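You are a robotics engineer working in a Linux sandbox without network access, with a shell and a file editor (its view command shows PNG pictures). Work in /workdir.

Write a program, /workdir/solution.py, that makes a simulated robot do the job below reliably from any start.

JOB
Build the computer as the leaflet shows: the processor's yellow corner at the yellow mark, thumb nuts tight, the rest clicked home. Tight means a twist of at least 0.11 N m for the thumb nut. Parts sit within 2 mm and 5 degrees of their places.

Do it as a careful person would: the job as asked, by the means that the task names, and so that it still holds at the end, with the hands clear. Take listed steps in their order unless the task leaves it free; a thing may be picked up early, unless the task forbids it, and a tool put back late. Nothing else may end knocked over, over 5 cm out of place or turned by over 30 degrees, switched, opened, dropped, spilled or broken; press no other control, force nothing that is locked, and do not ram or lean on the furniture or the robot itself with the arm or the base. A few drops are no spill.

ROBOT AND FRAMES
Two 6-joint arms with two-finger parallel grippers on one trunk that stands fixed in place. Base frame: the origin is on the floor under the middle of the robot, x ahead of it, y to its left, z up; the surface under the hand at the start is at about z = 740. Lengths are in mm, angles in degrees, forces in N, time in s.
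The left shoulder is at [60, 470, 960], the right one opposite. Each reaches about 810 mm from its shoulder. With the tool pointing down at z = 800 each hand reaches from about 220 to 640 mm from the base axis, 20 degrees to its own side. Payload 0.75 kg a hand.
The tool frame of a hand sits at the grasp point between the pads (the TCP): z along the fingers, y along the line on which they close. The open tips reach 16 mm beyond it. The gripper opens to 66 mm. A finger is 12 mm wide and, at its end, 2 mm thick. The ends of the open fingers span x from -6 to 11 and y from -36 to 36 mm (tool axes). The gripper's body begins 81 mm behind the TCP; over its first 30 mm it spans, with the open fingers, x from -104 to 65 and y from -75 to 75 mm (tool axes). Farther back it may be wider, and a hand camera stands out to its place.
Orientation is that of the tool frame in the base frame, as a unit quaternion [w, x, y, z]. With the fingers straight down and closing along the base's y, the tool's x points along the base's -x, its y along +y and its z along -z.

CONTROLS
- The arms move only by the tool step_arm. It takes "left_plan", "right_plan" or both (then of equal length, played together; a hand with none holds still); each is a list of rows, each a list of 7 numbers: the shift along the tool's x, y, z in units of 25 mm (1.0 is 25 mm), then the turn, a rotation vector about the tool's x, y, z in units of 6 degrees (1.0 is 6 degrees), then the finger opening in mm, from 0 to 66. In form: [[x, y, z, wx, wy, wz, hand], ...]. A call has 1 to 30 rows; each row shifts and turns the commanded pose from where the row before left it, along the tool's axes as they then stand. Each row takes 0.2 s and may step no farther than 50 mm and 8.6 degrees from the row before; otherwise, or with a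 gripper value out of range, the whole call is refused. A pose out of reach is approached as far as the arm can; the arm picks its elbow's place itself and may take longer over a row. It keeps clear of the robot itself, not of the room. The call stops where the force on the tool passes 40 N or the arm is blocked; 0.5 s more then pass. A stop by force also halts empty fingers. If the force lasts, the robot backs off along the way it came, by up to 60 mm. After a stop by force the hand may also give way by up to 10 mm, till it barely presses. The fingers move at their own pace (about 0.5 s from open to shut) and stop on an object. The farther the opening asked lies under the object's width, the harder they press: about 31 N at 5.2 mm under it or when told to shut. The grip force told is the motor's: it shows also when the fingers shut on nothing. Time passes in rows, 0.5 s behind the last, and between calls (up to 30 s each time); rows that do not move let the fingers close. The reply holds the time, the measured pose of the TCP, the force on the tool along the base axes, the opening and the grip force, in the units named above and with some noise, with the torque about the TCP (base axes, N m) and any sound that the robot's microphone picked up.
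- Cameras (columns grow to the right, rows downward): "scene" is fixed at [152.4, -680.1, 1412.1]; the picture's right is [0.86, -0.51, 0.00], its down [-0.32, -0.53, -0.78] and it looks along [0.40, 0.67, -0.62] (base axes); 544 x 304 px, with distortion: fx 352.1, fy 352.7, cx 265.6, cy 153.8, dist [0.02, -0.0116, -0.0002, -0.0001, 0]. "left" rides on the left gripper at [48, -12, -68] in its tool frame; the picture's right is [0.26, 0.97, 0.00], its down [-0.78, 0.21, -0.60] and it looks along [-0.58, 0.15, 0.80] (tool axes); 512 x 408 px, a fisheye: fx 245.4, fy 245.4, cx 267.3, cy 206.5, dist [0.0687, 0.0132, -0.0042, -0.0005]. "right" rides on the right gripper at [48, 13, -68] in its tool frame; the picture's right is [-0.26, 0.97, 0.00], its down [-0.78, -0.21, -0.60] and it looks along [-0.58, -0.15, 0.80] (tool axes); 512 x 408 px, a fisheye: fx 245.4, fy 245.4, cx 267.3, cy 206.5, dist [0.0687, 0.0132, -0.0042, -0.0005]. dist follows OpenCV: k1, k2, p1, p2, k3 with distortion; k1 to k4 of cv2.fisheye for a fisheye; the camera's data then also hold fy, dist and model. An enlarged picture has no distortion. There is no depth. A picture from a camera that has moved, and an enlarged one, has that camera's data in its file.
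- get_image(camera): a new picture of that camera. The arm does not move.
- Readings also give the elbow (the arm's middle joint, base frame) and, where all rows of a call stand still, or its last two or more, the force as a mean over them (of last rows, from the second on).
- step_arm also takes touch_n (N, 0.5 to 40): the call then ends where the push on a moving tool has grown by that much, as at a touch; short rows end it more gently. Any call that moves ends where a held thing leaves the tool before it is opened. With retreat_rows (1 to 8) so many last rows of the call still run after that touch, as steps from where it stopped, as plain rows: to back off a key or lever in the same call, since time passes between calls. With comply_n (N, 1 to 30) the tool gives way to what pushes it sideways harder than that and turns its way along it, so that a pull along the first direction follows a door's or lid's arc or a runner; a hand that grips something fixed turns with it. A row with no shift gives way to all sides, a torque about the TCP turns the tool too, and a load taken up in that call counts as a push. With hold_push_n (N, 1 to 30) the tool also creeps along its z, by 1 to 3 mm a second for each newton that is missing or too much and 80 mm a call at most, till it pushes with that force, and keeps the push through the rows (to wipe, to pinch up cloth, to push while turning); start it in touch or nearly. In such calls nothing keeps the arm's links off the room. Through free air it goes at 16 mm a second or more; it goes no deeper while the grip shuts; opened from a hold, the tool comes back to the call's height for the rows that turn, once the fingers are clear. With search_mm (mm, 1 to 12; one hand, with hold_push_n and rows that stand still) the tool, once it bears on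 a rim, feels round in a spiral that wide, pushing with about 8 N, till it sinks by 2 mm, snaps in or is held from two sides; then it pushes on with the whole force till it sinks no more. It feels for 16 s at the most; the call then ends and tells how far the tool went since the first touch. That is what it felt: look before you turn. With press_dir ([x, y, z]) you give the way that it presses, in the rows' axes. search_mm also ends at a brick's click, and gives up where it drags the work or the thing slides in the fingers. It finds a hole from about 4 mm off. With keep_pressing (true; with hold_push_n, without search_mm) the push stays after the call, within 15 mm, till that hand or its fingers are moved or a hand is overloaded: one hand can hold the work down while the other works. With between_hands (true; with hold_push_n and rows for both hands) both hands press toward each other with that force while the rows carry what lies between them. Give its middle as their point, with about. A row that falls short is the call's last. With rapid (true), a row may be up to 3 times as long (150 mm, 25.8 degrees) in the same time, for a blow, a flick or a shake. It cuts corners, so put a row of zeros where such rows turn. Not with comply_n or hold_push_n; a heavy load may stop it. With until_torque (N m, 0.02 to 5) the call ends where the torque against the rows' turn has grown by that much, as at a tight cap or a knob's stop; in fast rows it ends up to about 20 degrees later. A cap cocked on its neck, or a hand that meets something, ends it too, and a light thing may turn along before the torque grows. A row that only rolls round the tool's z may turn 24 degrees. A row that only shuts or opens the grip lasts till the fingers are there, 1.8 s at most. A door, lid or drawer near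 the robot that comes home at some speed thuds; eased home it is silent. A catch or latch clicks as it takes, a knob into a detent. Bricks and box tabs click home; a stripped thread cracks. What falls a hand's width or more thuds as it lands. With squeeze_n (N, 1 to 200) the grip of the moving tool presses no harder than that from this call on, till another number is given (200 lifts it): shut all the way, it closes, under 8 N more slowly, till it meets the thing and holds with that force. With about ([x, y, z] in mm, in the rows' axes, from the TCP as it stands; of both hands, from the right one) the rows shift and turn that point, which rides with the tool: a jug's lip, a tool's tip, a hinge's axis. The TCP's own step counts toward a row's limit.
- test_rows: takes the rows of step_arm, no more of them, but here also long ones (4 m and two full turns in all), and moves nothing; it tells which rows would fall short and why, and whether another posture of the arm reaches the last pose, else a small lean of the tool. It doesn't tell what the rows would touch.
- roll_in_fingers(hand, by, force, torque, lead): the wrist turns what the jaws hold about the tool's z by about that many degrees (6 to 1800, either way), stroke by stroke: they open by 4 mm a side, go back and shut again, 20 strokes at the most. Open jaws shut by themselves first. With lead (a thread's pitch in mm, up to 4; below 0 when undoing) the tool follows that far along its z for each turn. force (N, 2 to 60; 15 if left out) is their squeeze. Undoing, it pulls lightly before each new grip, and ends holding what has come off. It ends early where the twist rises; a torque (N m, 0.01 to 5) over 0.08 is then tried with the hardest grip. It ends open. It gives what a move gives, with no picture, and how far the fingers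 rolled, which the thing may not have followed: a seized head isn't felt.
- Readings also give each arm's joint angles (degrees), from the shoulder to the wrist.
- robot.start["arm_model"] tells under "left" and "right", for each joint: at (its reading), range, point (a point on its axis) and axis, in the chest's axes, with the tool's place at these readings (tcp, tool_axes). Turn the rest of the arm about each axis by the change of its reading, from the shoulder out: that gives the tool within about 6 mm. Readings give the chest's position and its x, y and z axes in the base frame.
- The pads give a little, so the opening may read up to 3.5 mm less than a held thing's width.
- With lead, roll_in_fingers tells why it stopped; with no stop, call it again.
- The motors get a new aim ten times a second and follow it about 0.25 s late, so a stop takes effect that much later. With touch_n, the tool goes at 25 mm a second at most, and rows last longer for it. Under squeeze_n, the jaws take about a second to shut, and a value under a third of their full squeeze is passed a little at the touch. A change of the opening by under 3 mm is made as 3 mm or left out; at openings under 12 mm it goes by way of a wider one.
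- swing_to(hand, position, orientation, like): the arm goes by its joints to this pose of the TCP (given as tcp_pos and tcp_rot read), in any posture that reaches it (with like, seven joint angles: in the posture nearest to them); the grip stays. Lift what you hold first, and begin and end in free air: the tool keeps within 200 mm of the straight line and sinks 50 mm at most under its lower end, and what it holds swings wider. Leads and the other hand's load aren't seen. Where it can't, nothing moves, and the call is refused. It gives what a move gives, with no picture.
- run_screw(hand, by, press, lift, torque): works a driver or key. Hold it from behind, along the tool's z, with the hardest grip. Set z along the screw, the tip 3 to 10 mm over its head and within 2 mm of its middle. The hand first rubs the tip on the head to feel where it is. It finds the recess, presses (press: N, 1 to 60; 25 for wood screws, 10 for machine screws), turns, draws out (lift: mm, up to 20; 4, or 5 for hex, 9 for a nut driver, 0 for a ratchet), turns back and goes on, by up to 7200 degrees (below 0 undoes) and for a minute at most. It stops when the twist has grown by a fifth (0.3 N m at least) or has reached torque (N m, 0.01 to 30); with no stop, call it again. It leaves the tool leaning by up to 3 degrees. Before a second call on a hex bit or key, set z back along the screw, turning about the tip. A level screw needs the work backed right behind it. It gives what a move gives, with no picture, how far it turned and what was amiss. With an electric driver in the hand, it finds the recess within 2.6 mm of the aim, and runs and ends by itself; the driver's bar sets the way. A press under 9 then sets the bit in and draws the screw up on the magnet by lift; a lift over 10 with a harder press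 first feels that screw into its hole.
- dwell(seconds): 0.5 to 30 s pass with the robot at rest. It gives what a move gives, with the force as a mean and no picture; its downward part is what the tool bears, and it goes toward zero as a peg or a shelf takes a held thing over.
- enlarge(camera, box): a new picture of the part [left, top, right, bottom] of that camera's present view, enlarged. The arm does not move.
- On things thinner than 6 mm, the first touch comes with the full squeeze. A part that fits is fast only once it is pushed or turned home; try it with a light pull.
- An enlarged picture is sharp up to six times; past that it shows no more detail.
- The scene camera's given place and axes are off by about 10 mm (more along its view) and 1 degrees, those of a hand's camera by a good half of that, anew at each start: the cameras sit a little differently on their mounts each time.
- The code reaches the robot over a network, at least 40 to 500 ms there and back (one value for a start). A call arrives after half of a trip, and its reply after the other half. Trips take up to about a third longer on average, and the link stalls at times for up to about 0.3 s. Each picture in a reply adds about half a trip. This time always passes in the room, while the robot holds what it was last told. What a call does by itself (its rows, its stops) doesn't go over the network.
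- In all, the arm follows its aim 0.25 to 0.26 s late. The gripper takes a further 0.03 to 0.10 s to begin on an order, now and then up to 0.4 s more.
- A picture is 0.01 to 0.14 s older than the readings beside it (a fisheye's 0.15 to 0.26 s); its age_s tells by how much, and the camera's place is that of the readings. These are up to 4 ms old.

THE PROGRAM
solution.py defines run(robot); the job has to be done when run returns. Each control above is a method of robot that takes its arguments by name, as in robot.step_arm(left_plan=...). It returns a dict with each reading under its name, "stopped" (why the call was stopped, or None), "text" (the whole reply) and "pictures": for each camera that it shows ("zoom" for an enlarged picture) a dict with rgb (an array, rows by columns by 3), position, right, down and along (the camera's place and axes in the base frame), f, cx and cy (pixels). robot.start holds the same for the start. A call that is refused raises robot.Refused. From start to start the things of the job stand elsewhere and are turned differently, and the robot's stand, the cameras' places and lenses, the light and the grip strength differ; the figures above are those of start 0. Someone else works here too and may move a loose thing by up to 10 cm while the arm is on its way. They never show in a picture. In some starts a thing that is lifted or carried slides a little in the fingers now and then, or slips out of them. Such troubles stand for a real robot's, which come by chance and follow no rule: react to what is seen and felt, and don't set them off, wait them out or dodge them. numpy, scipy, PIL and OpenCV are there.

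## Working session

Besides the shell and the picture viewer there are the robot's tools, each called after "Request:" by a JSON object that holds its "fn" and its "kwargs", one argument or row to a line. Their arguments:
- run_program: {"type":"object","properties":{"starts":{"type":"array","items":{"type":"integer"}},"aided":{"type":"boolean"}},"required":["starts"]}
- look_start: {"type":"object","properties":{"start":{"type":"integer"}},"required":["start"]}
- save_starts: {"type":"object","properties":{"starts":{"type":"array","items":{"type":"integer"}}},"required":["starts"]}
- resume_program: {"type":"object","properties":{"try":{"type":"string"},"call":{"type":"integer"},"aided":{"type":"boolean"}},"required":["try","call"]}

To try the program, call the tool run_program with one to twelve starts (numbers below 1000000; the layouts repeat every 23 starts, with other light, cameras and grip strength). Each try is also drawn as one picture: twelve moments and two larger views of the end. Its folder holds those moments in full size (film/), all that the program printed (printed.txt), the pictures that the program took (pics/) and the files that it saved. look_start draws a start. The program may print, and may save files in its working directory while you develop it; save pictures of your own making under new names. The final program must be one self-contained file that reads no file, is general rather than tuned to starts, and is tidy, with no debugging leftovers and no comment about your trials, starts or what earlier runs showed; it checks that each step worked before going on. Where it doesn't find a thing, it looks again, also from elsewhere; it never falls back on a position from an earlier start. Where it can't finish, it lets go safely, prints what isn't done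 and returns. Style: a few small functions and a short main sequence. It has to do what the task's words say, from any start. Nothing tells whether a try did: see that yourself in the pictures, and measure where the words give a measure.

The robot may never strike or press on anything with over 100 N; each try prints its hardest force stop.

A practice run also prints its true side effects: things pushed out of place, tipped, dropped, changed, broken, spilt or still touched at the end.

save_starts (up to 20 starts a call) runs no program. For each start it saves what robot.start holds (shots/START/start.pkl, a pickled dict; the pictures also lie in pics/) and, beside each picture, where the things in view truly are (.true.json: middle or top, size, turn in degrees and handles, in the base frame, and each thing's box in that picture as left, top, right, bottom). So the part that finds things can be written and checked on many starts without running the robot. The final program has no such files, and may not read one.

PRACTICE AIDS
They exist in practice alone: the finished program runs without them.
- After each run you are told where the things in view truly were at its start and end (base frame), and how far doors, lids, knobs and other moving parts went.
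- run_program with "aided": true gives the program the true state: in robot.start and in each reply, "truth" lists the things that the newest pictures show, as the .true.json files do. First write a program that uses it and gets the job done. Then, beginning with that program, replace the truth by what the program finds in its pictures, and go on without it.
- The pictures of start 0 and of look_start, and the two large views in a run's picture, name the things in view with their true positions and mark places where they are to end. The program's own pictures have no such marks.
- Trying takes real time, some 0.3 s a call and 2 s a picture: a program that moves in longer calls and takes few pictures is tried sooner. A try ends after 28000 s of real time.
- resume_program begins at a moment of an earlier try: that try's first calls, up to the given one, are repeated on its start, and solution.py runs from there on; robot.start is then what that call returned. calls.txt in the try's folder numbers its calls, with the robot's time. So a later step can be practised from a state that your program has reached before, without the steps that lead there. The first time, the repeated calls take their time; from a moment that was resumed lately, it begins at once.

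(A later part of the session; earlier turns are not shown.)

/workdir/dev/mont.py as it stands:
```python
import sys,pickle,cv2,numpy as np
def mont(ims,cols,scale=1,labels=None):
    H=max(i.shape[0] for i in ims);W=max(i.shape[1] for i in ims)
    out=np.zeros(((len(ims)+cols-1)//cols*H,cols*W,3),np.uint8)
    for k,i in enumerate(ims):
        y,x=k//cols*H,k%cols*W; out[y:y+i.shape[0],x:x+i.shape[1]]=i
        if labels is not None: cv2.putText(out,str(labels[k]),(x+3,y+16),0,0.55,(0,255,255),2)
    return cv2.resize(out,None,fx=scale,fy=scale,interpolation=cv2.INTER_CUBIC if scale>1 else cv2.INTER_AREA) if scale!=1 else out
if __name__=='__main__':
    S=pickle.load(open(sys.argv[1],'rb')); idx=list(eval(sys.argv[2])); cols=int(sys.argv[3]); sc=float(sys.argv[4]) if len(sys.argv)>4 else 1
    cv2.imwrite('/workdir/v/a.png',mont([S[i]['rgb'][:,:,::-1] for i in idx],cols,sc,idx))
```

```bash
cd /workdir; ls runs/010_start1/film runs/010_start1/pics; python3 - <<'E'
import cv2,glob,numpy as np
f=sorted(glob.glob('runs/010_start1/film/*'))
ims=[cv2.imread(x) for x in f]; print([i.shape for i in ims])
cv2.imwrite('v/a.png',np.hstack([ims[0],ims[-1]]) if ims[0].shape==ims[-1].shape else ims[-1])
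E
```

```text
runs/010_start1/film:
00_0s.png
01_17s.png
02_28s.png
03_45s.png
04_56s.png
05_73s.png
06_85s.png
07_101s.png
08_115s.png
09_136s.png
10_155s.png
11_181s.png

runs/010_start1/pics:
000_left.json
000_left.png
000_right.json
000_right.png
000_scene.json
000_scene.png
[(400, 640, 3), (400, 640, 3), (400, 640, 3), (400, 640, 3), (400, 640, 3), (400, 640, 3), (400, 640, 3), (400, 640, 3), (400, 640, 3), (400, 640, 3), (400, 640, 3), (400, 640, 3)]
```

View /workdir/runs/010_start1/film.png

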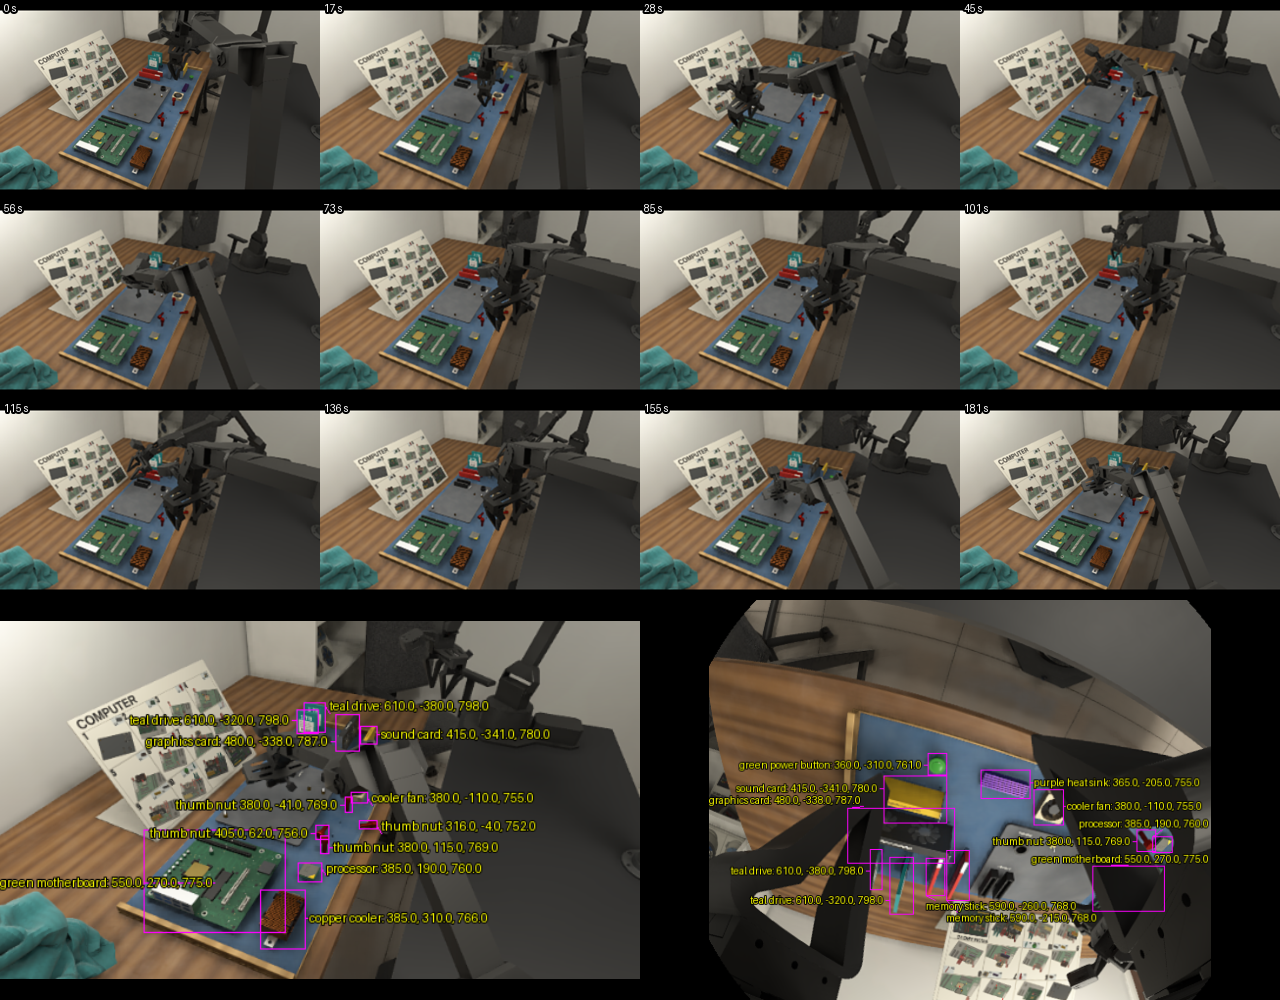

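```bash
cd /workdir/dev; python3 t10.py "[((-115,210,10),35),((-140,-290,12),28),((110,-330,30),80),((90,-217,18),85),((-135,-185,8),48)]" 5
```

```text
(no output)
```

View /workdir/v/a.png

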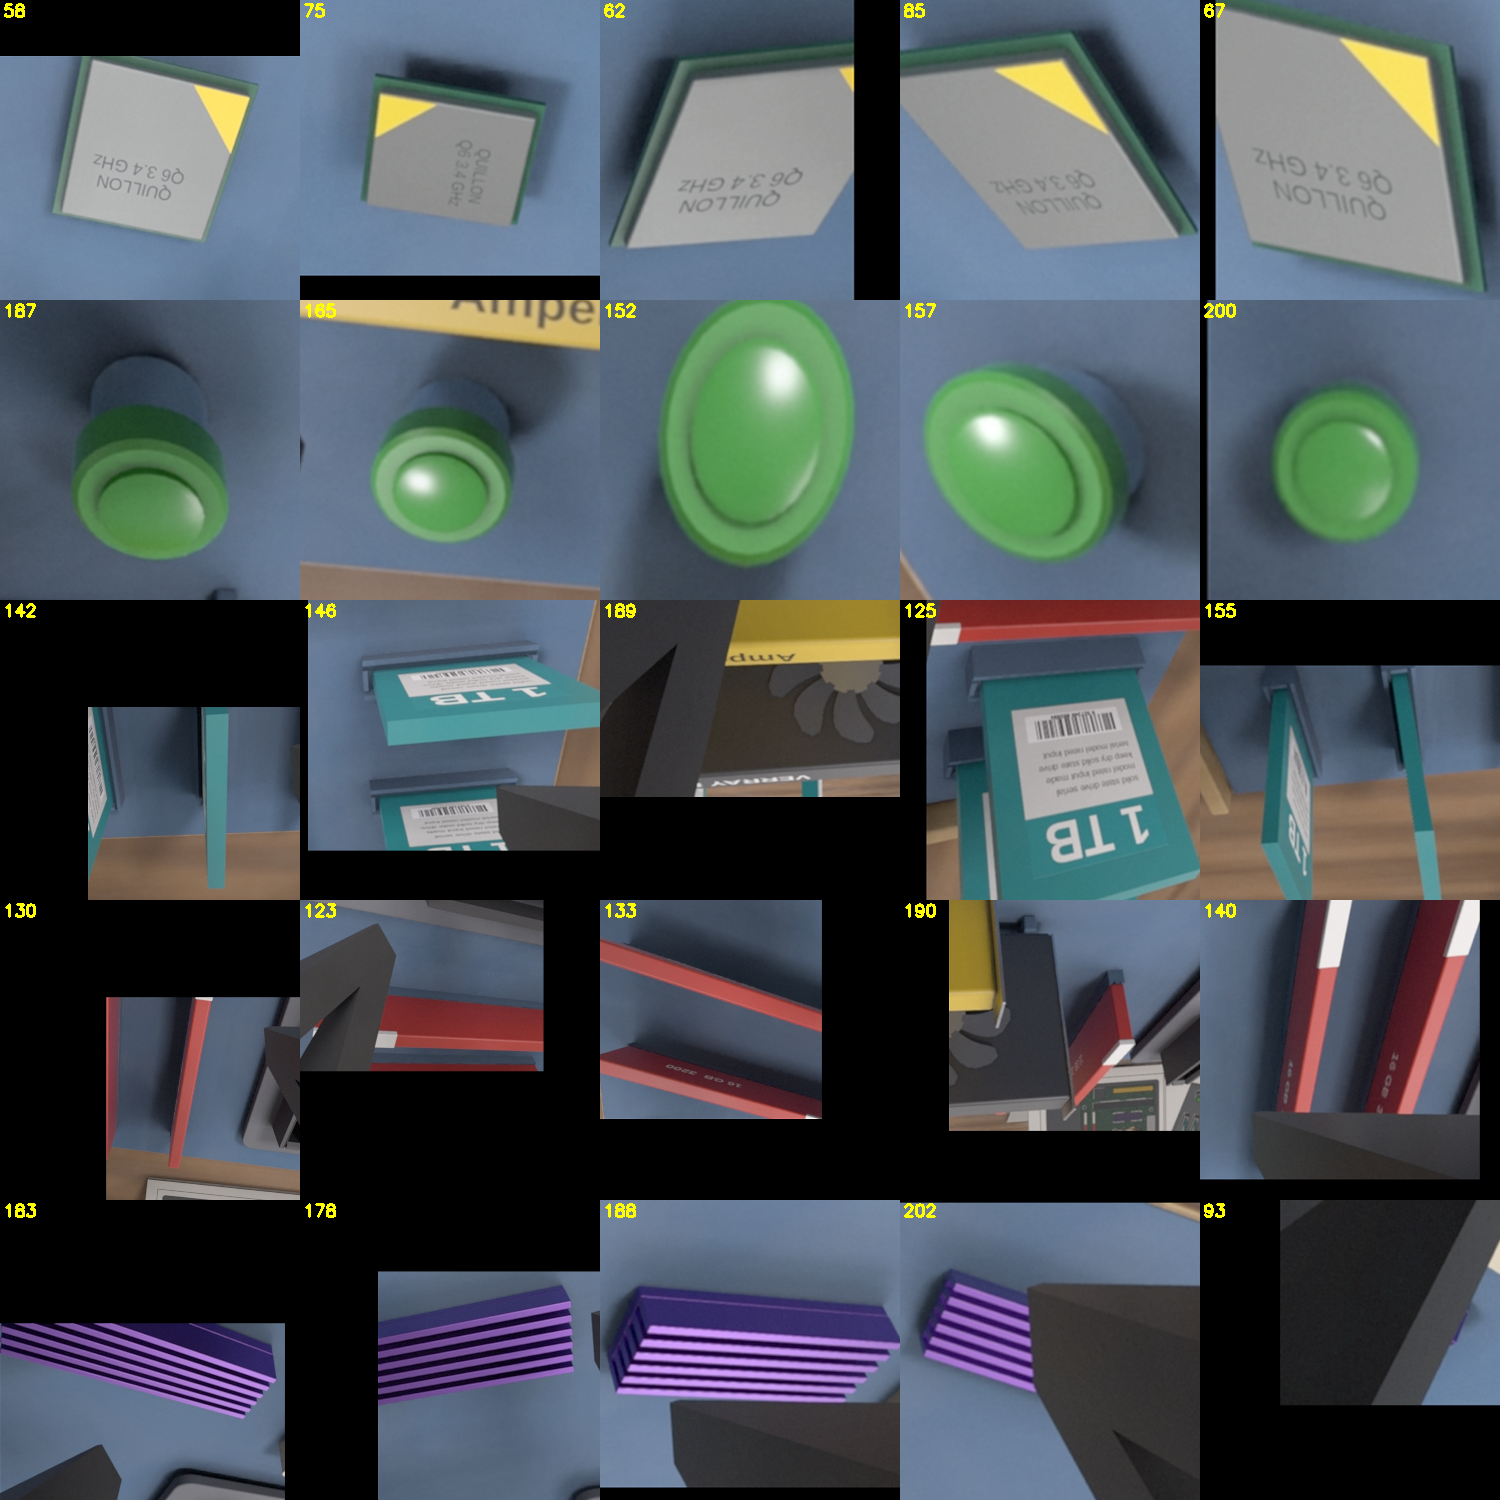

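```bash
cd /workdir; python3 - <<'E'
import pickle,cv2,numpy as np,sys
sys.path.insert(0,'dev')
from mont import mont
S=pickle.load(open('runs/008_start4/shots.pkl','rb'))
idx=[1,5,9,13,17,2,10,18]
ims=[(255*(S[i]['rgb'][:,:,::-1]/255.)**.55).astype(np.uint8) for i in idx]
cv2.imwrite('v/a.png',mont(ims,4,.75,[S[i]['tag'] for i in idx]))
E
```

```text
(no output)
```

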